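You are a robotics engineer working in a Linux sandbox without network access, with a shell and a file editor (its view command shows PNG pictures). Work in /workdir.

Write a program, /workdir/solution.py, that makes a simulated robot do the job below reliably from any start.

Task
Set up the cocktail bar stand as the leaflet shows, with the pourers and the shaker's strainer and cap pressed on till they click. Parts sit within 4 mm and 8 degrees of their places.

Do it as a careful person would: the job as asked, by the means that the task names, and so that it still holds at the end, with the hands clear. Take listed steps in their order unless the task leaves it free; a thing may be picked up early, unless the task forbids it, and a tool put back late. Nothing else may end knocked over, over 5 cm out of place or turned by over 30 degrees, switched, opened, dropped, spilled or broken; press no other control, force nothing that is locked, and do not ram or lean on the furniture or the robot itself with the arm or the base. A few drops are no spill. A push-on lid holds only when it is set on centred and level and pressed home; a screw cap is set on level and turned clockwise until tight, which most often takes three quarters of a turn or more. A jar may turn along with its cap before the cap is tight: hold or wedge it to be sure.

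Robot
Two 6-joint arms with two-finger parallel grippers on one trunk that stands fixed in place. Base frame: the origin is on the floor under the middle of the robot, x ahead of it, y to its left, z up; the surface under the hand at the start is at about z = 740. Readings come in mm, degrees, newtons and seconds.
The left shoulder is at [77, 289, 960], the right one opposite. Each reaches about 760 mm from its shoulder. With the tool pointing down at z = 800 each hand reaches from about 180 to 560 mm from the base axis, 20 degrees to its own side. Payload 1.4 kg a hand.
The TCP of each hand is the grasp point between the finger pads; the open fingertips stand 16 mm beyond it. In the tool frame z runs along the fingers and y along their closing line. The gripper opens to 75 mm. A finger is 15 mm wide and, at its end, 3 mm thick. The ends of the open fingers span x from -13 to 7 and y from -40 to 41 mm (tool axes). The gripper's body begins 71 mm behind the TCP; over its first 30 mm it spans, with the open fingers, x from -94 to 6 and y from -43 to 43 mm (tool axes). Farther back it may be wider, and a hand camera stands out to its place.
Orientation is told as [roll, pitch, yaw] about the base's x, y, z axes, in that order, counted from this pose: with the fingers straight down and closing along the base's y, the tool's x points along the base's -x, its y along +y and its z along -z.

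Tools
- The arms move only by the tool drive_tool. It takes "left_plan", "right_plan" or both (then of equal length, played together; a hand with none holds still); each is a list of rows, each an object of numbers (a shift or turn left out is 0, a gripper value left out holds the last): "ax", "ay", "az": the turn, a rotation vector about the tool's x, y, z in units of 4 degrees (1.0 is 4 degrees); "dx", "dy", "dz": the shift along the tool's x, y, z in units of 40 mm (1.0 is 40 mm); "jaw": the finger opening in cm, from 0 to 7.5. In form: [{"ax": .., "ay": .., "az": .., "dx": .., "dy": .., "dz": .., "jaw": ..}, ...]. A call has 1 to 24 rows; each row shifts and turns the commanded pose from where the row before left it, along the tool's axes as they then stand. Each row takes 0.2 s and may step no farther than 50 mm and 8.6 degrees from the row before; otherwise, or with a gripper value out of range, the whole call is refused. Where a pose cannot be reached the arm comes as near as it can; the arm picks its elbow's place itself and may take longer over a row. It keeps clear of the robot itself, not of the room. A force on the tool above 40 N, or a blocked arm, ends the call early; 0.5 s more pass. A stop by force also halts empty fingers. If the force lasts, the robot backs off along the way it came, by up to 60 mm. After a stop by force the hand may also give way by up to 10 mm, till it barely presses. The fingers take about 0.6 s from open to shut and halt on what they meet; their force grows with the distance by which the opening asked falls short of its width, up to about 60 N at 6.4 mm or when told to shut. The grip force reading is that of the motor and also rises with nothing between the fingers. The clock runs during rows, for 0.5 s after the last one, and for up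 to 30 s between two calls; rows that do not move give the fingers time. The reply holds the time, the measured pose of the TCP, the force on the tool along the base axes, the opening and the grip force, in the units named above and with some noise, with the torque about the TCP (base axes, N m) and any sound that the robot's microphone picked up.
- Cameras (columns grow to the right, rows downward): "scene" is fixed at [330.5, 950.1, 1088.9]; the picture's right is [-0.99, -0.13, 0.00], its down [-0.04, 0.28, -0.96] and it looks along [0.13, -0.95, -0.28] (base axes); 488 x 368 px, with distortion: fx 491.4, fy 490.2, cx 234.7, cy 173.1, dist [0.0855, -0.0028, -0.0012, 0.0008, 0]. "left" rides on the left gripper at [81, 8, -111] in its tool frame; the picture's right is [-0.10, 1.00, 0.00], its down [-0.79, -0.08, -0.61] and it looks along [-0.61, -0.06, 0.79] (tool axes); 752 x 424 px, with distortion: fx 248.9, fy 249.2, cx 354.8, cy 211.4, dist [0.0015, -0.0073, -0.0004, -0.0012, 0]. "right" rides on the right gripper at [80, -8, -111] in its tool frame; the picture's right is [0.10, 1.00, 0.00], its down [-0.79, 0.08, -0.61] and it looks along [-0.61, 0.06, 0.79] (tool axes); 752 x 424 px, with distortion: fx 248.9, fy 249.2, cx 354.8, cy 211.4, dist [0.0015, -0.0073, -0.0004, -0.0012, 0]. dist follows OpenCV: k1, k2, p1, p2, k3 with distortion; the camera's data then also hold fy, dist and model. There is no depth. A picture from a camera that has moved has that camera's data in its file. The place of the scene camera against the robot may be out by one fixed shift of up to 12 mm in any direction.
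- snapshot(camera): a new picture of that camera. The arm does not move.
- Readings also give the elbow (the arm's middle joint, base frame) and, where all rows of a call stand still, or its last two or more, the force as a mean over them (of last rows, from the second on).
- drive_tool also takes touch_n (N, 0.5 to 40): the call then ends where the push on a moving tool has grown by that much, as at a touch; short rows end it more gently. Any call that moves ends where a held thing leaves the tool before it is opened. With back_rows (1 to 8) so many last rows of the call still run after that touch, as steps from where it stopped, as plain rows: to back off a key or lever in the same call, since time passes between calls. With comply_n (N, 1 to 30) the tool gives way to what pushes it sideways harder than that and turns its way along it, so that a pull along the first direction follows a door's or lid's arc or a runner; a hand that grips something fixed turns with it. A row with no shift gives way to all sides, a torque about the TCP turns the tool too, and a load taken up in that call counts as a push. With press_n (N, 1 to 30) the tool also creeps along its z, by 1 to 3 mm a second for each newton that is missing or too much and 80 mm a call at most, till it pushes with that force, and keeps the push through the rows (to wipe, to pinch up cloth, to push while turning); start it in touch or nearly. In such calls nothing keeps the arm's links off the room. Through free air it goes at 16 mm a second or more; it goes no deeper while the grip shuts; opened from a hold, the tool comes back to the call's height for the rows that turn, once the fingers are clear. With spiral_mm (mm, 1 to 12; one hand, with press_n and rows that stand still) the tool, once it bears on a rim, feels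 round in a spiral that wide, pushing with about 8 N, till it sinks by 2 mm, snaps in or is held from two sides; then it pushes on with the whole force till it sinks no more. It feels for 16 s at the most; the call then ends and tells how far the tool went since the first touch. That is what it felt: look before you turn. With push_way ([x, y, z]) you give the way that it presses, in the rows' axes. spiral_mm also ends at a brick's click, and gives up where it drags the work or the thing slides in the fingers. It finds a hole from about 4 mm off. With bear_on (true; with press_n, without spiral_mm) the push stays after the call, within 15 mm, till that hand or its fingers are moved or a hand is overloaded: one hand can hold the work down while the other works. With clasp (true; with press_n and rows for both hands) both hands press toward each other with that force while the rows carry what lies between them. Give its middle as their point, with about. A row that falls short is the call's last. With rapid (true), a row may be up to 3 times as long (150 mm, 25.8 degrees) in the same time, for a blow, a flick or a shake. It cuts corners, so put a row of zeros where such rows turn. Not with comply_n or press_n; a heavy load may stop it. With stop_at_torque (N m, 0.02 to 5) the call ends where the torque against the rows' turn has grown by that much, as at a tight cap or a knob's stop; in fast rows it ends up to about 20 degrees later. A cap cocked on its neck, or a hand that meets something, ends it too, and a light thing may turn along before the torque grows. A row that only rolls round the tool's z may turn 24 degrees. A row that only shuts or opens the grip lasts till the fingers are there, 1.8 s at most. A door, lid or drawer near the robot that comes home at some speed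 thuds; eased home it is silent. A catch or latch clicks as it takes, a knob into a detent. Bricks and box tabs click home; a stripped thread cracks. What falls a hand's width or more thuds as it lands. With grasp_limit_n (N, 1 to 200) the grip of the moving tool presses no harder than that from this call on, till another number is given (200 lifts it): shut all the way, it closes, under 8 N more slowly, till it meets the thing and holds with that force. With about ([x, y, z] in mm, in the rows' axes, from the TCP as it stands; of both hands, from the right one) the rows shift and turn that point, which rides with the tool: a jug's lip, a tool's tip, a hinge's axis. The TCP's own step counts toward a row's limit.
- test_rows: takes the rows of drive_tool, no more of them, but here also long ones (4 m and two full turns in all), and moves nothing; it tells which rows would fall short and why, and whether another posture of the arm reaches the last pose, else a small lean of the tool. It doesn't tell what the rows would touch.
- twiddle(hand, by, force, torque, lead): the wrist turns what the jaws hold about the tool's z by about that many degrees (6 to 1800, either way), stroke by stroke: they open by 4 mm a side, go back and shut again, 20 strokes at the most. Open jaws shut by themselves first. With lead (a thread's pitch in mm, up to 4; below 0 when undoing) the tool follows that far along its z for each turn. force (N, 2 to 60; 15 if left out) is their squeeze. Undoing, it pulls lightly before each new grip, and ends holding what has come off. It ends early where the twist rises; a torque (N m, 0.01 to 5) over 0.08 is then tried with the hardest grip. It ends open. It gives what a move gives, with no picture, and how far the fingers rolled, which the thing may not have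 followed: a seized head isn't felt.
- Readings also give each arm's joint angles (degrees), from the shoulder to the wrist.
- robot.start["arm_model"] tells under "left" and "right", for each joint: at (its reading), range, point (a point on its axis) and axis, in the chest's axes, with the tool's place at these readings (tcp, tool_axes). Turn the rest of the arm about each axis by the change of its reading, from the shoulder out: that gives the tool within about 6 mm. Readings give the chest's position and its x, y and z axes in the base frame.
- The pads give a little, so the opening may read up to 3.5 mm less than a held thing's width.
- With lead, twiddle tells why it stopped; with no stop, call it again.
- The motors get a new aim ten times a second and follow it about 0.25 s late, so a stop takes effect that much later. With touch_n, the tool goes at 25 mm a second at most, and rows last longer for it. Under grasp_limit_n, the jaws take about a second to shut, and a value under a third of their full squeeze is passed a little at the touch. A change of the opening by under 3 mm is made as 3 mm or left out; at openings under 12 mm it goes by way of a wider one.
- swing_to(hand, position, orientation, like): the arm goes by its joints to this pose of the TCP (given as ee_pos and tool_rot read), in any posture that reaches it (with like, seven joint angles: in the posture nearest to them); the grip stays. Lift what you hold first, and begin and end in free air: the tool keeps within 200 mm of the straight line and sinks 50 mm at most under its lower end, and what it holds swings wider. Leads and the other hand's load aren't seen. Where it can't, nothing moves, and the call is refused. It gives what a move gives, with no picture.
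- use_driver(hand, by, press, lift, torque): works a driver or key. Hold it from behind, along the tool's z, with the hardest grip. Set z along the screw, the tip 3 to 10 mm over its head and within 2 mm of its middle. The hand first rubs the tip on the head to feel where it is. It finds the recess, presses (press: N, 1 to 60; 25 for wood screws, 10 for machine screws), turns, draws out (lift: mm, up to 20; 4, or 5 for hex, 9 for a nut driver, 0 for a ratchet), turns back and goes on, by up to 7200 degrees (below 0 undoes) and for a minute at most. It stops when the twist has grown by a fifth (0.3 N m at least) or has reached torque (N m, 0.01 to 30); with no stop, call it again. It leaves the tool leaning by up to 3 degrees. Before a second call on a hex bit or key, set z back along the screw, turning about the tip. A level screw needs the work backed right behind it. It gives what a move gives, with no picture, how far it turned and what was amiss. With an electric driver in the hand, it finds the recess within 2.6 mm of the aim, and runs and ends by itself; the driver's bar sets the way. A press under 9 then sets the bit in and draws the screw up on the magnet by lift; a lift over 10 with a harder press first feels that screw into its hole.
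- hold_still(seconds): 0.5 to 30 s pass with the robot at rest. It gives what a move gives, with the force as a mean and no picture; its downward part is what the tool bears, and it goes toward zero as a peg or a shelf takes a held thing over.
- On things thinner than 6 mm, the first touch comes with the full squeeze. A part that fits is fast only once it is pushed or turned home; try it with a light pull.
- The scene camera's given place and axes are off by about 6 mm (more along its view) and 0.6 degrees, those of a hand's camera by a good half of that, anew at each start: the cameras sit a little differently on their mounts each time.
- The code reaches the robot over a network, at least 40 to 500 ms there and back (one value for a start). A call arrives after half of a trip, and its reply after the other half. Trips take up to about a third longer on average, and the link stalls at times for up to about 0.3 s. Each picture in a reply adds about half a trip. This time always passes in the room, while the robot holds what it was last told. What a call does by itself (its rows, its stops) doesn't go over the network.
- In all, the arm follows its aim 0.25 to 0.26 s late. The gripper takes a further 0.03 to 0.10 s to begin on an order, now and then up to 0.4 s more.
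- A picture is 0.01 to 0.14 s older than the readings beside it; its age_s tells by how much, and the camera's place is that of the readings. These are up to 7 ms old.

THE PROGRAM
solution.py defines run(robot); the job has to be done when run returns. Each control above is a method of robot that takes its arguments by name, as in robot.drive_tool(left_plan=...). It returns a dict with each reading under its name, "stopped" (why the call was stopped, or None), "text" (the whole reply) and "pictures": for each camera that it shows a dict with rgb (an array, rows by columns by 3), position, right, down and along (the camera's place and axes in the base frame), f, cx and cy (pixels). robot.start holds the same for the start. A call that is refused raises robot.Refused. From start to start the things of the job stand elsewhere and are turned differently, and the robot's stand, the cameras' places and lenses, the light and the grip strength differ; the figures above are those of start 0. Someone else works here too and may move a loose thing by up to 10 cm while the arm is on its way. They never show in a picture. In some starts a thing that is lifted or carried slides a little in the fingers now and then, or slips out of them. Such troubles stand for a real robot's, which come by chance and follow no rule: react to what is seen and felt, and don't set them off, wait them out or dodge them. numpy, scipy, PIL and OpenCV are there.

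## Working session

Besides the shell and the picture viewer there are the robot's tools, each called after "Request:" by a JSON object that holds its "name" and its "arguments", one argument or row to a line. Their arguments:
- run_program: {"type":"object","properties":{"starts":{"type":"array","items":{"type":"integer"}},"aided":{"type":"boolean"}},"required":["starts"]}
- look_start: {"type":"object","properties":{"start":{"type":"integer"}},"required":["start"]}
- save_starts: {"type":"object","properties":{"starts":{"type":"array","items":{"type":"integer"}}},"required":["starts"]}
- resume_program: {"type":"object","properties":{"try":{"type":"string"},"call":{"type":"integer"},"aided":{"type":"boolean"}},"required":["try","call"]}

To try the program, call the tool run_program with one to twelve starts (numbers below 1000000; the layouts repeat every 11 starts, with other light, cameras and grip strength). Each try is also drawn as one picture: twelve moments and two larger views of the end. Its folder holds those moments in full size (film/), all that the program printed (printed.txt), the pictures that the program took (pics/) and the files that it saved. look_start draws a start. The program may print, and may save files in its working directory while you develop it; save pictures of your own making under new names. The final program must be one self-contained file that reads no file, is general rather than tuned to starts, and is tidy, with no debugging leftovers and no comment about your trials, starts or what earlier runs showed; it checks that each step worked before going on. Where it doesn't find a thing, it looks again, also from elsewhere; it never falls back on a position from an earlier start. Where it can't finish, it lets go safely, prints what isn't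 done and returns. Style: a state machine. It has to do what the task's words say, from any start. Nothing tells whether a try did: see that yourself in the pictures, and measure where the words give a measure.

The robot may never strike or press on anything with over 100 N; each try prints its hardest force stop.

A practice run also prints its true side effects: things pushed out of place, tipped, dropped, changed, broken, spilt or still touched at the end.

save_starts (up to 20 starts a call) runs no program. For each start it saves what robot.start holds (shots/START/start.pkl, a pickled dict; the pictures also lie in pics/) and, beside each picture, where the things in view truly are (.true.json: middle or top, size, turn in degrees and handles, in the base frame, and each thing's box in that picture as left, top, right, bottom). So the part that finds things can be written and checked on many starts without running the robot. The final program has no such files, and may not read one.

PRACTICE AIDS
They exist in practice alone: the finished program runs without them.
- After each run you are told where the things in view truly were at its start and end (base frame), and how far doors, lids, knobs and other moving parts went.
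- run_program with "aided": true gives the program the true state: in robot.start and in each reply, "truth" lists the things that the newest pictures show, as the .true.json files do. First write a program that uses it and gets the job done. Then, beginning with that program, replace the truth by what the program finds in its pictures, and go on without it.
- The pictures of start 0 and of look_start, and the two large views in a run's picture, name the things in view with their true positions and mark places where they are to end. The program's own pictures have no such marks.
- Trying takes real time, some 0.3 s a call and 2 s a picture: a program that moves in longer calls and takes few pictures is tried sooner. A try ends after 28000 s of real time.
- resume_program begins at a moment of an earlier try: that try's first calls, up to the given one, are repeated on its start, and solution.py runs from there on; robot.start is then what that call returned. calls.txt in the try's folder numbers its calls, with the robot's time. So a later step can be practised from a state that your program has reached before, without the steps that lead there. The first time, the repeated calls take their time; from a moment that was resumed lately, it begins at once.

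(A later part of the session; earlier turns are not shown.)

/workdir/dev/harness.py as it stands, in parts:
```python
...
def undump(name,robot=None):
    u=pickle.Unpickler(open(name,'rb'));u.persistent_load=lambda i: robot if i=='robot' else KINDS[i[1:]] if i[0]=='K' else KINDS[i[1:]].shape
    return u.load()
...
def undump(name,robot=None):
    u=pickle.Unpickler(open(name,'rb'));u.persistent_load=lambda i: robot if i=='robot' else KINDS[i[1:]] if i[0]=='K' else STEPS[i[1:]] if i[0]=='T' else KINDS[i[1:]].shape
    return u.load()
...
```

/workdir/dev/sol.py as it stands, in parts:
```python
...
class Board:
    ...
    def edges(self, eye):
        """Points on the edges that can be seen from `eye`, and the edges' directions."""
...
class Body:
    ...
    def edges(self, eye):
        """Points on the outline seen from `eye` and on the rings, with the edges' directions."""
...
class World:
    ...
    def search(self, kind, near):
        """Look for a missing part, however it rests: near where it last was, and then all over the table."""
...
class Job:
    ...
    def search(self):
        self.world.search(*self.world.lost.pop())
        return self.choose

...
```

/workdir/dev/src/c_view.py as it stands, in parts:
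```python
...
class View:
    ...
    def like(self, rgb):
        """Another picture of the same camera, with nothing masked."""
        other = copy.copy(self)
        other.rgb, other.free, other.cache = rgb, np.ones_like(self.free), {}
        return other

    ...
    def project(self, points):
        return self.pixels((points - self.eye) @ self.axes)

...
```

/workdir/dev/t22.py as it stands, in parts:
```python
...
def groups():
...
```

```bash
cd /workdir; sed -n 246,300p runs/048_start201/printed.txt | cut -c1-170; ls runs/048_start201/views | sed -n 1,80p | tr '\n' ' '
```

```text
[328 725s] choose
[328 725s] plan
green pourer cost 29.6 right axis [-1.  -0.  -0.2] at [ 625.  -447.2  749.2]
[328 725s] approach
    lag [ 1.4 -1.4  4.1]
    sight [-0.4 -1.1 -0.1] [ 0.1 -0.1 -0.1] 0.38 T[-6, 5, 1] z[740.0, 760.0] tilt90 yaw-124.0
[334 769s] grasp
  at grip [-1.3  0.1  1.6] [0.4 0.4 0.2]
  closed 18.5 19.6
[343 784s] lift
  risen [ 0.9  0.5 19.9] [0.  0.  0.2]
    in hand 0.177
   held [-0.  -0.1 -0.3] [ 0.   0.2 -0.1] T[-5, 6, 4] z[762.0, 783.0] tilt90 yaw-19.0
[346 786s] carry
  put cost 12.5 [495.5  55.7 839.5] [0. 0. 1.]
[350 803s] insert
    in hand 0.178
   held [-0.5  0.   0.8] [ 0.   0.3 -0.1] T[-8, 2, 0] z[868.0, 914.0] tilt0 yaw-130.0
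    stand [-1.   1.9 -1.5] 0.3
    rim [-0.3  0.   0.1] 0.33
  touch way -1 [-1.5 -0.2 -4.1]
    in hand 0.0 SWUNG 0.066
   held [ 1.2 -0.1 -4.1] [ 0.  11.7 -0. ] T[-9, 2, 0] z[839.0, 885.0] tilt1 yaw-131.0
    stand [-1.   0.3  0.1] 0.29
    follow stand False 0.3 0.33 [ 8.2 91.3  0. ] -20.8
    rim [-0.4 -0.2 -0. ] 0.39
    foot [ -4.3  -0.7 -10.7] [-0.3, -0.1, 3.1]
[360 824s] lower
    in hand 0.0
   held [0. 0. 0.] [0. 0. 0.] T[-9, 2, 1] z[855.0, 905.0] tilt13 yaw-131.0
    stand [0. 0. 0.] 0.0
    follow stand False 0.0 0.14 [-78.1  62.5   0. ] 10.2
    rim [0. 0. 0.] 0.0
    foot [ 2.7 -6.7  5.6] [-6.9, -7.1, 18.0]
[362 830s] withdraw
[364 834s] insert
    in hand 0.0 SLID 0.011
   held [34.5  0.3 -1. ] [-0.   0.1  0.2] T[-8, 2, 40] z[867.0, 916.0] tilt13 yaw-131.0
    stand [-0.8  0.7 -2. ] 0.34
    rim [-1.1  0.4 -0. ] 0.4
  touch way 0 [-1.5 -1.8 -4.7]
    in hand 0.028
   held [-1.   2.  -0.8] [-0.1  0.4  1.3] T[-4, 5, 37] z[851.0, 899.0] tilt7 yaw-131.0
    stand [-0.8  0.7 -1. ] 0.31
    rim [-1.1  0.6 -0. ] 0.55
    foot [ -1.5 -16.  -34.8] [0.9, 0.0, 0.8]
[374 854s] lower
    in hand 0.019
   held [-0.2  0.4 -0.1] [-0.   0.   0.3] T[-5, 4, 38] z[850.0, 898.0] tilt8 yaw-131.0
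    stand [-0.4  1.6 -0.8] 0.35
    rim [-1.3  0.5 -0. ] 0.54
    foot [ -7.5 -13.3 -36.6] [-1.7, -1.1, 1.8]
[376 858s] withdraw
[378 863s] insert
    in hand 0.011 SLID 0.017
001_sight_stirrer.pkl 002_sight_stirrer.pkl 003_sight_stirrer.pkl 004_sight_jigger.pkl 005_sight_jigger.pkl 006_sight_jigger.pkl 007_sight_pourer.pkl 008_sight_pourer.pkl 009_sight_pourer.pkl 010_sight_pourer.pkl 011_sight_pourer.pkl 012_sight_pourer.pkl 013_sight_pourer.pkl 014_sight_pourer.pkl 015_sight_pourer.pkl 016_sight_pourer.pkl 017_sight_pourer.pkl 018_sight_pourer.pkl 019_sight_pourer.pkl 020_sight_pourer.pkl 021_sight_pourer.pkl 022_sight_pourer.pkl 023_sight_pourer.pkl 024_sight_pourer.pkl 025_sight_pourer.pkl 026_sight_pourer.pkl 027_sight_pourer.pkl 028_sight_pourer.pkl 029_sight_pourer.pkl 030_sight_pourer.pkl 031_sight_pourer.pkl 032_sight_pourer.pkl 033_sight_pourer.pkl 034_sight_strainer.pkl 035_sight_strainer.pkl 036_sight_strainer.pkl 037_sight_orange.pkl 038_sight_orange.pkl 039_sight_orange.pkl 040_held_orange.pkl 041_held_orange.pkl 042_try_orange.pkl 043_try_orange.pkl 044_sight_orange.pkl 045_sight_orange.pkl 046_sight_orange.pkl 047_sight_green.pkl 048_sight_green.pkl 049_sight_green.pkl 050_held_green.pkl 051_held_green.pkl 052_try_green.pkl 053_try_green.pkl 054_sight_green.pkl 055_sight_green.pkl 056_sight_green.pkl 057_sight_green.pkl 058_sight_green.pkl 059_sight_green.pkl 060_sight_green.pkl 061_sight_red.pkl 062_sight_red.pkl 063_sight_red.pkl 064_held_red.pkl 065_held_red.pkl 066_try_red.pkl 067_try_red.pkl 068_sight_red.pkl 069_sight_red.pkl 070_sight_red.pkl 071_sight_pourer.pkl 072_held_pourer.pkl 073_held_pourer.pkl 074_try_pourer.pkl 075_try_pourer.pkl 076_sight_pourer.pkl 077_sight_pourer.pkl 078_sight_pourer.pkl 079_sight_orange.pkl 080_sight_orange.pkl 
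```

```bash
cd /workdir/dev; cat t21.py | head -40; cat src/b_shapes.py | sed -n 1,140p
```

```text
import sys,glob
from harness import *
tiles=[]
for a in sys.argv[1:]:
    if '_' in a: run=a;continue
    i=int(a)
    v=undump(glob.glob(f'/workdir/runs/{run}/views/{i:03d}_*')[0])
    o=v.like(v.rgb);o.eye,o.axes=v.mount
    c=o.project(v.was.at(15)).round().astype(int)
    k=2;W,H=172,260
    x0,y0=max(c[0]-W//2,0),max(c[1]-H//2,0)
    im=cv2.resize(np.ascontiguousarray(v.rgb[y0:y0+H,x0:x0+W]),None,fx=k,fy=k,interpolation=cv2.INTER_CUBIC)
    for b,col in ((v.was,(0,255,0)),(v.held,(255,0,0))):
        p=(o.project(b.foot)-[x0,y0]+.5)*k
        cv2.line(im,(int(p[0]+12),int(p[1])),(int(p[0]+36),int(p[1])),col,1)
    cv2.putText(im,str(i),(3,15),0,.5,(255,255,0),1)
    t=np.zeros((H*k,W*k,3),np.uint8);t[:im.shape[0],:im.shape[1]]=im
    tiles.append(t)
while len(tiles)%4: tiles.append(0*tiles[0])
im=np.vstack([np.hstack(tiles[j:j+4]) for j in range(0,len(tiles),4)])
cv2.imwrite('/workdir/v/a.jpg',im[...,::-1],[1,88])


# ---------------------------------------------------------------- the things (mm)

TABLE = 740.


class Board:
    """A wooden block with round holes; its origin is the middle of its top, x to its back."""

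    def __init__(self, size, holes, rings=()):
        self.half, self.thickness, self.holes, self.rings = np.array(size[:2]) / 2, size[2], holes, rings
        self.origin, self.axes, self.yaw, self.reach = np.zeros(3), np.eye(3), 0., norm(np.r_[self.half, self.thickness])

    @property
    def middle(self):
        return self.origin

    def put(self, x, y, yaw, floor=TABLE):
        self.origin, self.axes, self.yaw = np.array([x, y, floor + self.thickness]), turn(yaw * UP), yaw
        return self

    def under(self, points):
        return (np.abs(self.local(points)[..., :2]) < self.half).all(-1)

    def local(self, points):
        return (points - self.origin) @ self.axes

    def hole(self, name):
        return self.origin + self.axes @ [*self.holes[name][:2], 0.]

    def distance(self, points):
        outside = np.abs(self.local(points) + [0, 0, self.thickness / 2]) - [*self.half, self.thickness / 2]
        return norm(np.maximum(outside, 0)) + np.minimum(outside.max(-1), 0)

    def edges(self, eye):
        """Points on the edges that can be seen from `eye`, and the edges' directions."""
        points, ways = [], []
        for u, v, radius in (*self.holes.values(), *self.rings):
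            out = heading(np.linspace(0, 2 * np.pi, int(8 + 1.3 * radius), endpoint=False))
            points.append([u, v, 0] + radius * out)
            ways.append(np.cross(UP, out))
        for k, sign in ((0, 1), (0, -1), (1, 1), (1, -1)):
            way = np.eye(3)[1 - k]
            line = sign * self.half[k] * np.eye(3)[k] + np.arange(5 - self.half[1 - k], self.half[1 - k], 10)[:, None] * way
            facing = sign * self.local(eye)[k] > self.half[k] + 20
            for drop in (0, self.thickness)[:1 + facing]:
                points.append(line - drop * UP)
                ways.append(way + 0 * line)
        return self.origin + np.vstack(points) @ self.axes.T, np.vstack(ways) @ self.axes.T


PICK_HOLES = {f'pick {k + 1}': (-39.8, 136.7 - 34.17 * k, 2.25) for k in range(4)}
STAND_SIZE = (150, 320, 30)
STAND_HOLES = {'orange': (36, 122.8, 20.45), 'green': (36, 58.6, 20.45), 'red': (36, -5.6, 20.45),
               'muddler': (38, -59.8, 12.2), 'tin': (34, -119.8, 24.5), 'jar': (-38, -23.5, 24.5),
               'jigger': (-42, -125.8, 16.6), 'stirrer': (-39.8, -77.9, 3.), **PICK_HOLES}
COLLAR_WIDTH, COLLAR_HEIGHT = 3.15, 2.
STAND_RINGS = [(u, v, radius + COLLAR_WIDTH) for u, v, radius in STAND_HOLES.values() if radius < 5]
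RACK_SIZE = (92, 240, 24)
RACK_HOLES = dict(enumerate([(25.5, -80, 12.2), (25.5, -13.5, 3.), (25.5, 95.5, 2.25), (25.5, 48, 2.25), (-26, -56, 2.25),
                             (-26, -100, 2.25), (-26, 95.5, 5.7), (-26, 43.5, 5.7), (-26, -8, 5.7)]))
LEAFLET_SIZE, LEAFLET_LEAN = (300, 420, 20), np.radians(28)

# A finger in tool axes: its back edge (x, z), and its thickness at the front face (z, y).
FINGER_FRONT = 6.
FINGER_BACK = np.array([(-5, 16), (-8.5, 12), (-14, 6), (-19, 0), (-26, -8), (-32.5, -16), (-40, -23), (-85, -71)])
FINGER_THICKNESS = np.array([(16, 2.5), (8, 4), (0, 5.4), (-10, 7.1), (-22, 11.8), (-48, 22.5), (-56, 25), (-71, 25)])


def finger_back(z):
    return np.interp(-z, -FINGER_BACK[:, 1], FINGER_BACK[:, 0])


def finger_thickness(z):
    return np.interp(-z, -FINGER_THICKNESS[:, 0], FINGER_THICKNESS[:, 1])


def finger_edges(opening):
    """The open fingers' outline as the hand's camera sees it, in tool axes."""
    points, ways = [], []
    for sign in (1, -1):
        gap = opening / 2
        low, high = np.arange(14., -22, -2), np.arange(14., -46, -2)
        lines = [np.c_[finger_back(low), sign * (gap + .05 * np.maximum(-low, 0)), low],
                 np.c_[FINGER_FRONT + 0 * high, sign * (gap + finger_thickness(high)), high]]
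        lines += [np.array([[FINGER_FRONT, sign * (gap + y), 16.] for y in np.linspace(.9, 1.6, 8)]),
                  np.array([[x, sign * gap, 16.] for x in (4, 2, 0, -2, -4)])]
        points += lines
        ways += [unit(np.gradient(line, axis=0)) for line in lines]
    return np.vstack(points), np.vstack(ways)


def hand_outline(opening):
    """Convex pieces of the hand (corners in tool axes) that hide the room from its camera."""
    pieces = [np.array([(x, y, z) for x in (8, -94) for y in (-44, 44) for z in (-64, -110)], float)]
    for sign in (1, -1):
        for heights in ((16, 0, -16), (-16, -40, -71)):
            pieces.append(np.array([(x, sign * (opening / 2 + y), z) for z in heights
                                    for x in (FINGER_FRONT, finger_back(z)) for y in (0, finger_thickness(z))]))
        pieces.append(np.array([(x, sign * (opening / 2 + y), z) for x in (8, -40) for y in (-36, 27) for z in (-56, -71)]))
    return pieces


def behind_hand(opening, eye, points, margin=.6):
    """Which of the points the hand hides from `eye`, all in tool axes."""
    hidden = np.zeros(len(points), bool)
    for piece in hand_outline(opening):
        faces = ConvexHull(piece).equations
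        start, end = faces[:, :3] @ eye + faces[:, 3] - margin, points @ faces[:, :3].T + faces[:, 3] - margin
        crossing = start / (start - end + 1e-9)
        enter, leave = np.where(start > 0, crossing, 0).max(1), np.where(end > 0, crossing, 1).min(1)
        hidden |= (enter < leave) & ~((start > 0) & (end > 0)).any(1)
    return hidden


def hand_balls(*openings):
    """Balls (x, y, z, radius) in tool axes that fill the fingers at each opening, the gripper's body and the camera."""
    balls, faces = [], [(sign, opening / 2) for sign in (1, -1) for opening in openings]
    for z in (14.7, 9, 3, -4, -12, -22, -34, -47, -60):
        radius = finger_thickness(z) / 2
        count = int((FINGER_FRONT - finger_back(z)) / max(6, 2 * radius)) + 2
        balls += [(x, sign * (face + radius), z, radius) for sign, face in faces
                  for x in np.linspace(FINGER_FRONT - radius, finger_back(z) + radius, count)]
    balls += [(-94, sign * (face + 10), -66, 12) for sign, face in faces]
    balls += [(x, y, -82, 17) for x in (-8, -44, -80) for y in (-30, 0, 30)]
    balls += [(-44, 0, z, 32) for z in (-115, -145, -175)] + [(x, 0, -121, 10) for x in range(0, 71, 14)]
    balls += [(88, y, -120.5, 14) for y in (-7, 7)]
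    return np.array(balls, float)


def arc(height, radius, half_length, half_width, first, last):
    """Profile points (height, radius) on an ellipse, by angle from its bottom."""
    angles = np.radians(np.linspace(first, last, int(abs(last - first) / 7.5) + 1))
    return list(zip(height - half_length * np.cos(angles), radius + half_width * np.sin(angles)))


class Shape:
    """A turned part: its profile as (height, radius) from the foot up, and the circles that show on it."""
```

```bash
cd /workdir; ls runs/048_start201/views | sed -n 81,110p | tr '\n' ' '; cd dev; cat > t27.py <<'E'
import sys,glob
from harness import *
tiles=[]
for a in sys.argv[1:]:
    if '_' in a: run=a;continue
    i=int(a)
    v=undump(glob.glob(f'/workdir/runs/{run}/views/{i:03d}_*')[0])
    o=v.like(v.rgb);o.eye,o.axes=v.mount
    c=o.project(np.array([-3.,0,7])).round().astype(int)
    k=2;W,H=172,230
    x0,y0=max(c[0]-W//2,0),max(min(c[1]-H//2,424-H),0)
    im=cv2.resize(np.ascontiguousarray(v.rgb[y0:y0+H,x0:x0+W]),None,fx=k,fy=k,interpolation=cv2.INTER_CUBIC)
    for b,col in ((v.was,(0,255,0)),(v.held,(255,0,0))):
        for p in (o.project(b.edges(o.eye)[0])-[x0,y0]+.5)*k:
            cv2.circle(im,(int(p[0]),int(p[1])),0,col,-1)
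    cv2.putText(im,str(i),(3,15),0,.5,(255,255,0),1)
    t=np.zeros((H*k,W*k,3),np.uint8);t[:im.shape[0],:im.shape[1]]=im
    tiles.append(t)
while len(tiles)%4: tiles.append(0*tiles[0])
im=np.vstack([np.hstack(tiles[j:j+4]) for j in range(0,len(tiles),4)])
cv2.imwrite('/workdir/v/a.jpg',im[...,::-1],[1,88])
E
cat src/c_view.py
```

```text
081_sight_pourer.pkl 082_held_pourer.pkl 083_held_pourer.pkl 084_try_pourer.pkl 085_try_pourer.pkl 086_held_pourer.pkl 087_try_pourer.pkl 088_try_pourer.pkl 089_held_pourer.pkl 090_try_pourer.pkl 091_try_pourer.pkl 092_held_pourer.pkl 093_try_pourer.pkl 094_try_pourer.pkl 095_held_pourer.pkl 096_try_pourer.pkl 097_try_pourer.pkl 098_held_pourer.pkl 099_try_pourer.pkl 100_try_pourer.pkl 101_held_pourer.pkl 102_try_pourer.pkl 103_try_pourer.pkl 104_held_pourer.pkl 105_held_pourer.pkl 106_try_pourer.pkl 107_try_pourer.pkl 108_held_pourer.pkl 109_try_pourer.pkl 110_try_pourer.pkl 

# ---------------------------------------------------------------- pictures and edge fitting

EDGE_NOISE = .7
HUES = np.array([[1 / 3, 1 / 3, 1 / 3], [1.6, -1.6, 0], [.5, .5, -1]]).T


def sample(image, pixels):
    flat = pixels.reshape(-1, 2).astype(np.float32)
    padded = np.pad(flat, ((0, -len(flat) % 256), (0, 0))).reshape(-1, 256, 2)
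    values = cv2.remap(image, padded, None, cv2.INTER_LINEAR)
    return values.reshape(padded.shape[0] * 256, -1)[:len(flat)].reshape(*pixels.shape[:-1], -1)


def edge_field(contrast, faint=.035):
    """Edge strength, from 0 to 1, times (cos, sin) of twice the gradient's angle."""
    light = 8 * (cv2.blur(contrast[..., 0], (7, 7))[..., None] + .3)
    gx, gy = cv2.Sobel(contrast, -1, 1, 0) / light, cv2.Sobel(contrast, -1, 0, 1) / light
    field = np.dstack([(gx * gx - gy * gy).sum(2), 2 * (gx * gy).sum(2)])
    return field / (norm(field)[..., None] + faint ** 2)


class View:
    """A picture of a hand's camera, with the best estimate of where the camera was."""

    def __init__(self, picture, side, joints, opening):
        self.rgb = np.ascontiguousarray(picture['rgb'][..., :3])
        self.focal = np.array([picture['f'], picture.get('fy', picture['f'])])
        self.centre = np.array([picture['cx'], picture['cy']])
        self.lens = np.array(picture.get('dist', np.zeros(5)))
        self.side, self.joints, self.opening = side, joints, opening
        self.eye = self.axes = self.free = self.wood = None
        self.cache = {}

    def like(self, rgb):
        """Another picture of the same camera, with nothing masked."""
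        other = copy.copy(self)
        other.rgb, other.free, other.cache = rgb, np.ones_like(self.free), {}
        return other

    def pixels(self, local):
        xy = local[..., :2] / np.maximum(local[..., 2:], 1.)
        x, y = xy[..., 0], xy[..., 1]
        r2 = np.minimum(x * x + y * y, 4.)
        k1, k2, p1, p2, k3 = self.lens
        gain = 1 + r2 * (k1 + r2 * (k2 + r2 * k3))
        return self.centre + self.focal * np.stack([x * gain + 2 * p1 * x * y + p2 * (r2 + 2 * x * x),
                                                    y * gain + 2 * p2 * x * y + p1 * (r2 + 2 * y * y)], -1)

    def project(self, points):
        return self.pixels((points - self.eye) @ self.axes)

    def mask_hand(self, mount_place, mount_axes):
        free = np.zeros(self.rgb.shape[:2], np.uint8)
        free[1:-1, 1:-1] = 1
        for piece in hand_outline(self.opening):
            corners = self.pixels((piece - mount_place) @ mount_axes)
            cv2.fillConvexPoly(free, cv2.convexHull(corners.round().astype(np.int32)), 0)
        self.free = cv2.erode(free, np.ones((7, 7), np.uint8))

    def shows(self, points):
        column, row = np.moveaxis(self.project(points).round(), -1, 0)
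        height, width = self.free.shape
        inside = self.free[row.clip(0, height - 1).astype(int), column.clip(0, width - 1).astype(int)] > 0
        return inside & (unit(points - self.eye) @ self.axes[:, 2] > .4)

    def learn_wood(self):
        """The table's colour in this picture; all other colours are told against it."""
        grid = np.mgrid[200:700:20, -500:560:20, TABLE:TABLE + 1].reshape(3, -1).T
        seen = self.shows(grid)
        colours = (sample(self.rgb, self.project(grid[seen])) if seen.sum() > 30 else self.rgb[::8, ::8].reshape(-1, 3)) + 1.
        colours = colours[colours.sum(1) >= np.percentile(colours.sum(1), 35)]
        self.wood = np.median(colours, 0)

    def contrast(self):
        """Brightness, and the two ways in which a colour can differ from the table's, weighted for edges."""
        if 'contrast' not in self.cache:
            self.cache['contrast'] = cv2.GaussianBlur(cv2.transform(self.rgb.astype(np.float32), HUES.T / self.wood), (0, 0), .6)
        return self.cache['contrast']

    def likeness(self, colour):
        """How much each pixel looks like one of the COLOURS, from 0 to 1."""
        if colour not in self.cache:
            image = self.contrast()
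            hue = image[..., 1:] / (image[..., :1] + .1)
            *centre, wide, high = COLOURS[colour]
            match = np.exp(-.5 * (((hue - np.float32(centre)) / np.float32([wide, high])) ** 2).sum(2))
            self.cache[colour] = cv2.GaussianBlur(match / (match + .25) * 1.25 * self.free, (0, 0), 1.2)
        return self.cache[colour]

    def colour_fill(self, body, colour, against):
        """How well a colour shows just inside a body's outline, less `against` times how well just outside."""
        if colour == 'steel':
            return .25
        mask, band, (height, radius) = np.zeros_like(self.free), np.ones((15, 15), np.uint8), body.shape.profile.T
        rings = self.project(body.at(height)[:, None] + radius[:, None, None] * heading(np.arange(24) * np.pi / 12) @ body.axes.T)
        for pair in zip(rings, rings[1:]):
            cv2.fillConvexPoly(mask, cv2.convexHull(np.vstack(pair).round().astype(np.int32)), 1)
        inside, outside = (mask - cv2.erode(mask, band)) * self.free, (cv2.dilate(mask, band) - mask) * self.free
        return (self.likeness(colour) * (inside / (inside.sum() + 30) - against * outside / (outside.sum() + 30))).sum()

    def edge_field(self, blur):
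        if 'field' not in self.cache:
            self.cache['field'] = edge_field(self.contrast()) * self.free[..., None]
        if blur not in self.cache:
            self.cache[blur] = cv2.GaussianBlur(self.cache['field'], (0, 0), blur)
        return self.cache[blur]

    def normals(self, points, ways):
        along = unit(self.project(points + .05 * ways) - self.project(points))
        return along[..., ::-1] * [1, -1]

    def motion(self, points, pivot):
        """How the points' pixels move with a turn about `pivot` and a shift of what they lie on."""
        shift = np.stack([self.project(points + .01 * step) - self.project(points) for step in np.eye(3)], -1) / .01
        return np.concatenate([np.cross((points - pivot)[:, None], shift), shift], -1)


def doubled(normals):
    x, y = normals[..., 0], normals[..., 1]
    return np.stack([x * x - y * y, 2 * x * y], -1)


def search_edges(view, points, ways, pivot, spread, blurs):
    """The turn and shift, drawn from the covariance `spread`, that best lays the edges on the picture's."""
    pixels, motion = view.project(points), view.motion(points, pivot)
    wanted = doubled(view.normals(points, ways))
    mean, now = np.zeros(6), spread
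    for k, blur in enumerate(blurs):
        twists = RNG.multivariate_normal(mean, now, 400 if k else 1200, method='eigh')
        moved = pixels + (twists @ motion.reshape(-1, 6).T).reshape(len(twists), -1, 2)
        score = np.einsum('tpc,pc->t', sample(view.edge_field(blur), moved), wanted)
        best = twists[np.argsort(-score)[:12]]
        mean = best[:4].mean(0)
        now = np.cov(best.T) + spread * .1 ** (1 + .5 * k)
    return mean


def refine_edges(view, points, ways, pivot, spread, start, widths=(1.6, 1.1, .8, .6, .5, .5)):
    """Fit edges to a fraction of a pixel. Gives the twist, what the picture tells of it, and the share found."""
    normals = view.normals(points, ways)
    slope = np.einsum('pc,pck->pk', normals, view.motion(points, pivot))
    offsets = np.arange(-6, 6.1, .5)
    lines = sample(view.contrast(), view.project(points)[:, None] + offsets[:, None] * normals[:, None])
    strength = norm(lines[:, 2:] - lines[:, :-2]) / (lines[..., 0].mean(1, keepdims=True) + .3)
    before, here, after = strength[:, :-2], strength[:, 1:-1], strength[:, 2:]
    places = offsets[2:-2] + .25 * (before - after) / np.minimum(before - 2 * here + after, -1e-6)
    peaks = np.where((here > before) & (here >= after), here ** 2 / (here ** 2 + .04 ** 2), 0)
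    prior, twist = np.linalg.inv(spread), np.zeros(6)
    for width in widths:
        pull = peaks / (1 + ((places - (slope @ twist)[:, None]) / width) ** 2) ** 2
        nearest = pull.argmax(1)[:, None]
        weight, target = np.take_along_axis(pull, nearest, 1), np.take_along_axis(places, nearest, 1)
        weighted = slope * weight / (EDGE_NOISE * width / widths[-1]) ** 2
        information = weighted.T @ slope
        twist = np.linalg.solve(information + prior, (weighted.T @ target)[:, 0] - prior @ start)
    return twist, information, float(weight.mean())


def fit_edges(view, edges, pivot, spread, blurs=(), rounds=2):
    """Fit a rigid thing. `edges(rotation, shift)` gives its visible edges after that move about `pivot`."""
    twist, information, found = np.zeros(6), np.zeros((6, 6)), 0.
    stages = [blurs[:3], blurs[3:]] if len(blurs) > 3 else [blurs] * bool(blurs)
    for k, stage in enumerate(stages + [None] * rounds):
        points, ways = edges(turn(twist[:3]), twist[3:])
        if len(points) < 8:
            return np.zeros(6), np.zeros((6, 6)), 0.
        if stage:
            step = search_edges(view, points, ways, pivot + twist[3:], spread * .1 ** k, stage)
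        else:
            step, information, found = refine_edges(view, points, ways, pivot + twist[3:], spread, twist)
        twist = np.r_[turn_of(turn(step[:3]) @ turn(twist[:3])), twist[3:] + step[3:]]
    return twist, information, found
```

```bash
cd /workdir/dev; ./py t27.py 048_start201 82 83 84 85 86 87 88 89; sed -n 140,290p src/b_shapes.py
```

```text
    def __init__(self, profile, rings=()):
        self.profile, self.rings = np.array(profile, float), rings
        self.length, self.radius = self.profile.max(0)
        self.stands = bool(self.profile[0, 1] > 10)
        steps = np.diff(self.profile, axis=0)
        counts = np.ceil(norm(steps) / 2).astype(int)
        self.samples = np.vstack([start + step * (np.arange(n)[:, None] + .5) / n
                                  for start, step, n in zip(self.profile, steps, counts)])
        self.slopes = np.repeat(unit(steps), counts, axis=0)

    def radius_at(self, height):
        return np.interp(height, *self.profile.T)


class Body:
    """A shape with its foot at `foot`, standing along `axis` and facing `front`."""

    def __init__(self, shape, foot, axis=UP, front=(-1., .01, .01)):
        self.shape, self.foot, self.axis = shape, np.array(foot, float), np.array(axis, float)
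        side = unit(np.cross(self.axis, front))
        self.front = np.cross(side, self.axis)
        self.axes = np.column_stack([self.front, side, self.axis])
        self.middle, self.reach = self.at(shape.length / 2), np.hypot(shape.length / 2, shape.radius)
        self.lies = bool(self.axis[2] < .7)

    def at(self, height):
        return self.foot + np.asarray(height, float)[..., None] * self.axis

    def moved(self, rotation=np.eye(3), shift=0., pivot=0.):
        return Body(self.shape, rotation @ (self.foot - pivot) + pivot + shift, rotation @ self.axis, rotation @ self.front)

    def twisted(self, twist, pivot):
        return self.moved(turn(twist[:3]), twist[3:], pivot)

    def seen_from(self, tcp, axes):
        """The same body, told in a tool's frame."""
        return self.moved(axes.T, -tcp, tcp)

    def carried(self, tcp, axes):
        """A body that is told in a tool's frame, as it is in the room."""
        return self.moved(axes, tcp)

    def balls(self):
        """Small balls (x, y, z, radius) that line the surface."""
        balls = []
        for height in np.linspace(2, self.shape.length - 2, int(self.shape.length / 14) + 2):
            radius = max(self.shape.radius_at(height + np.array([-4, 0, 4])).max() - 2, 0)
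            out = heading(np.linspace(0, 2 * np.pi, int(radius / 2.5) + (4 if radius > 1 else 1), endpoint=False))
            balls.append(np.c_[self.at(height) + radius * out @ self.axes.T, 2 + 0 * out[:, 0]])
        return np.vstack(balls)

    def distance(self, points):
        height = (points - self.foot) @ self.axis
        out = norm(points - self.at(height))
        inner = height.clip(0, self.shape.length)
        sideways, endways = out - self.shape.radius_at(inner), np.abs(height - self.shape.length / 2) - self.shape.length / 2
        return np.hypot(sideways.clip(0), endways.clip(0)) + np.maximum(sideways, endways).clip(None, 0)

    def edges(self, eye):
        """Points on the outline seen from `eye` and on the rings, with the edges' directions."""
        level = (eye - self.foot) @ self.axis
        toward = eye - self.at(level)
        away, toward = norm(toward), unit(toward)
        side = np.cross(self.axis, toward)
        (height, radius), (rise, flare) = self.shape.samples.T, self.shape.slopes.T
        cos = (radius - flare / np.maximum(rise, 1e-6) * (height - level)) / max(away, 1e-6)
        rim = np.abs(cos) < 1
        points, ways = [], []
        for sign in (1, -1):
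            out = cos[rim, None] * toward + sign * np.sqrt(1 - cos[rim, None] ** 2) * side
            points.append(self.at(height[rim]) + radius[rim, None] * out)
            ways.append(unit(np.cross(rise[rim, None] * out - flare[rim, None] * self.axis, points[-1] - eye)))
        for height, radius in self.shape.rings:
            angle = np.linspace(0, 2 * np.pi, int(8 + 2.5 * radius), endpoint=False)[:, None]
            out = np.cos(angle) * toward + np.sin(angle) * side
            points.append(self.at(height) + radius * out)
            ways.append(np.cross(self.axis, out))
        points, ways = np.vstack(points), np.vstack(ways)
        seen = ~hidden_by([self], eye, points, -.25)
        return points[seen], ways[seen]


def hidden_by(solids, eye, points, margin=.7):
    """Which of the points lie behind one of the solids."""
    hidden = np.zeros(len(points), bool)
    way = unit(eye - points)
    for solid in solids:
        middle, reach, limit = solid.middle, solid.reach + 1, -1. if isinstance(solid, Board) else margin
        nearest = dot(middle - points, way)
        near = ~hidden & (nearest > -reach) & (norm(points + nearest[:, None] * way - middle) < reach)
        if near.any():
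            first = np.maximum(nearest[near] - reach, 0)[:, None]
            steps = first + (nearest[near, None] + reach - first) * np.linspace(.1, 1, 40) ** 1.5
            hidden[near] = solid.distance(points[near, None] + steps[..., None] * way[near, None]).min(1) < limit
    return hidden


BOTTLE = Shape([(0, 19.8), *arc(54, 0, 23, 19.8, 90, 150), (76, 8.9), (79, 8.7), (87.4, 8.7), (88.4, 9.7), (94, 9.7), (95, 9)],
               [(0, 19.8), (95, 6), (94.3, 9.7)])
LABEL_HEIGHTS, GLASS_HEIGHTS, LABEL_REACH = np.arange(26, 53, 2), (17, 19, 58, 60, 62), np.radians(72)
JAR = Shape([(0, 23.8), (54.3, 23.8), (56.6, 23.2), (66.5, 23.2), (67.5, 22.4)], [(0, 23.8), (56.6, 23.2), (67, 22.4)])
JIGGER = Shape([(0, 15.6), (20, 16.3), (49.7, 21)], [(0, 15.6), (49.7, 21)])
TIN = Shape([(0, 23.8), (99.6, 27.7)], [(0, 23.8), (99.6, 26.2)])
STRAINER = Shape([(0, 29.9), *arc(11, 10, 19, 19.9, 90, 165), (31, 14), (45, 14)], [(0, 29.9), (31, 14), (45, 14)])
CAP = Shape([(0, 17), (21.8, 17), (24, 15)], [(0, 17), (24, 15)])
POURER = Shape([(0, 4.8), (11.2, 5), (11.3, 9.8), (23, 9.8), (29.5, 3.2), (45, 1.9)],
               [(0, 4.8), (11.2, 5), (11.3, 9.8), (23, 9.8), (45, 1.9)])
MUDDLER = Shape([(0, 12), (25, 12), (50, 8), (80, 7.2), (100, 8.6), (125, 11), (132, 11), (138, 9.5), (142, 6.5)],
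                [(0, 12), (142, 6.5)])
STIRRER = Shape([(0, 1), (2, 2.5), (133, 2.5), *arc(141, 0, 8, 8, 22.5, 180)])
PICK = Shape([(0, .2), (6, 1.6), (69.5, 1.6), *arc(80, 0, 10.5, 7, 15, 180)])

# Colours as the two contrasts with the table's colour (see View.contrast), and their spreads.
COLOURS = {'red': (1.2, .27, .4, .25), 'orange': (.75, .65, .22, .22), 'green': (-.85, 0, .35, .3),
           'brass': (.2, .62, .15, .18), 'olive': (-.35, .42, .2, .2), 'walnut': (.45, .36, .14, .14),
           'steel': (-.18, -.26, .09, .14), 'paper': (-.2, -.35, .1, .15), 'pine': (-.04, .16, .06, .08)}


class Kind:
    """A kind of part: its shape, the heights on it that show its colour, and the score of a sure find."""

    def __init__(self, name, shape, colour, heights, sure, count=1, floor=TABLE, lies=False, rim=0):
        self.name, self.shape, self.colour, self.heights, self.sure = name, shape, colour, heights, sure
        self.count, self.floor, self.lies, self.rim = count, floor, lies, rim

    def resting(self, lying, floor, yaw=0.):
        """The part on a floor, over the origin: upright, or on its side with its top toward the heading `yaw`."""
        if not lying:
            return Body(self.shape, floor * UP)
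        height, radius = self.shape.profile.T
        slopes = np.linspace(-.4, .4, 81)
        lifts = (radius + slopes[:, None] * (.45 * self.shape.length - height)).max(1)
        slope = slopes[lifts.argmin()]
        axis = unit(heading(np.float64(yaw)) + slope * UP)
        foot = (floor + lifts.min()) * UP - .45 * self.shape.length * axis
        return Body(self.shape, foot - (foot + np.mean(self.heights) * axis) * [1, 1, 0], axis)


RACK_FLOOR = 744.
KINDS = {kind.name: kind for kind in (
    *(Kind(colour, BOTTLE, colour, (20, 62, 82), .25) for colour in ('orange', 'green', 'red')),
    Kind('jar', JAR, 'brass', (58, 68), .3),
    Kind('tin', TIN, 'steel', (100,), .25, rim=27),
    Kind('strainer', STRAINER, 'steel', (30, 45), .22, rim=14),
    Kind('jigger', JIGGER, 'steel', (50,), .28, rim=20.5),
    Kind('cap', CAP, 'steel', (24,), .25, rim=14.5),
    Kind('muddler', MUDDLER, 'walnut', (45, 90, 132), .25, floor=RACK_FLOOR),
    Kind('stirrer', STIRRER, 'steel', (141,), .2, floor=RACK_FLOOR),
    Kind('pick', PICK, 'olive', (79,), .14, count=4, floor=RACK_FLOOR),
    Kind('pourer', POURER, 'brass', (18,), .14, count=3, lies=True))}
```

View /workdir/v/a.jpg

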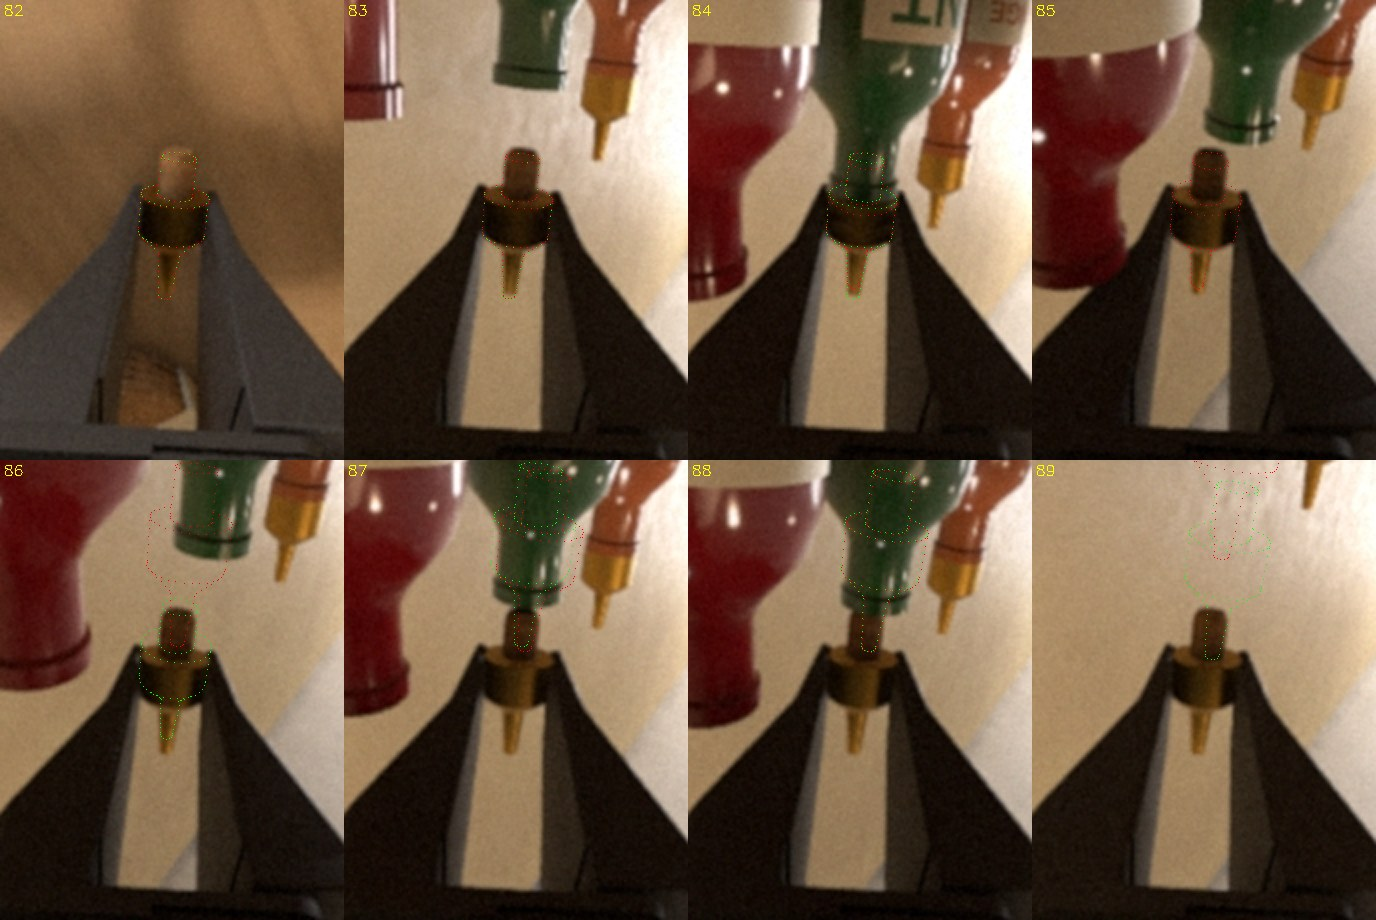

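```bash
cd /workdir; cat > dev/t28.py <<'E'
import re,glob,sys,numpy as np
rows=[]
for f in sorted(glob.glob('/workdir/runs/04[5-8]_*/printed.txt')):
    L=open(f).read().split('\n');name='';prevT=None
    for i,l in enumerate(L):
        m=re.match(r'^([a-z 0-9]+) cost ',l)
        if m: name=m.group(1);prevT=None
        m=re.match(r'\s+in hand ([\d.]+)(?: (\w+) ([\d.]+))?',l)
        if m:
            h=L[i+1]
            t=re.search(r'T\[(-?\d+), (-?\d+), (-?\d+)\]',h)
            if not t: continue
            T=np.array([int(x) for x in t.groups()])
            if m.group(2): print(f.split('/')[-2],i,name,m.groups(),h.split('T[')[0].strip()[5:],T,prevT)
            rows.append((name,float(m.group(1))))
            prevT=T
import collections
d=collections.defaultdict(list)
for n,s in rows: d[n.split()[-1] if 'pourer' in n else n].append(s)
for n,s in d.items(): print(n,len(s),np.percentile(s,[0,2,5,25,50]).round(3))
E
python3 dev/t28.py | cut -c1-170 | grep -v "048_start201 [345]" | tail -90
```

```text
045_start129 262 green pourer ('0.0', 'SLID', '0.037') [2.9 0.1 2.4] [-0. -0.  0.] [7 6 8] None
045_start129 306   put ('0.0', 'SWUNG', '0.064') [ 1.3 -0.3 -4.3] [ 0.1 11.4 -0.3] [3 2 1] [4 2 1]
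045_start129 418   put ('0.085', 'SWUNG', '0.096') [-1.6 -0.1  2. ] [-0.1 -1.7  0.1] [4 3 1] [5 2 1]
045_start129 688   put ('0.116', 'SWUNG', '0.137') [-13.7  -2.3   7.6] [ 0.9 -7.  -0.5] [6 4 2] [4 4 1]
046_start142 247 muddler ('0.213', 'SLID', '0.216') [ 4.1  0.8 13.3] [-0.2 -1.6  0.1] [ 3 -1  0] None
048_start201 266   put ('0.0', 'SWUNG', '0.066') [ 1.2 -0.1 -4.1] [ 0.  11.7 -0. ] [-9  2  0] [-8  2  0]
048_start201 281   put ('0.0', 'SLID', '0.011') [34.5  0.3 -1. ] [-0.   0.1  0.2] [-8  2 40] [-9  2  1]
048_start201 299   put ('0.011', 'SLID', '0.017') [27.7 -0.8  2.7] [ 0.  -0.5 -0.5] [-7  6 64] [-5  4 38]
048_start202 141   put ('0.089', 'SWUNG', '0.093') [ 3.3  0.  -0.6] [-0.   4.6 -0. ] [3 0 1] [ 4 -1  0]
048_start202 335   put ('0.261', 'SLID', '0.263') [ 4.6  0.2 -3.2] [-0.1  0.4 -0.2] [ 2 -1 -2] [ 4  0 -2]
048_start203 323   put ('0.0', 'SWUNG', '0.075') [ 1.3 -0.  -4.6] [ 0.  11.4 -0.1] [ 7 12  2] [ 8 10  2]
048_start204 37 orange ('0.057', 'SLID', '0.137') [ 2.8 -0.6 16.2] [ 0.9 -1.7 -0.3] [ 2 -5  1] None
048_start204 273   put ('0.09', 'SWUNG', '0.092') [ 1.4 -0.2  1.1] [-0.1  6.2 -0.2] [ 3  0 -1] None
048_start206 71 orange ('0.096', 'SLID', '0.154') [-2.9 -1.1 14.1] [ 0.  -1.2  2.4] [4 1 1] None
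048_start206 234 green ('0.088', 'SLID', '0.096') [ 4.6  1.2 15.3] [-1.8 -0.3  0.7] [3 2 1] None
orange 22 [0.057 0.073 0.099 0.198 0.212]
  put 727 [0.    0.011 0.018 0.142 0.174]
green 17 [0.073 0.078 0.085 0.146 0.173]
red 18 [0.137 0.143 0.151 0.171 0.194]
pourer 75 [0.    0.024 0.069 0.181 0.233]
tin 27 [0.128 0.132 0.137 0.156 0.171]
strainer 25 [0.103 0.106 0.109 0.128 0.14 ]
jigger 17 [0.136 0.139 0.144 0.165 0.174]
jar 16 [0.085 0.086 0.087 0.105 0.13 ]
muddler 30 [0.104 0.117 0.161 0.24  0.258]
cap 3 [0.152 0.153 0.155 0.169 0.186]
```

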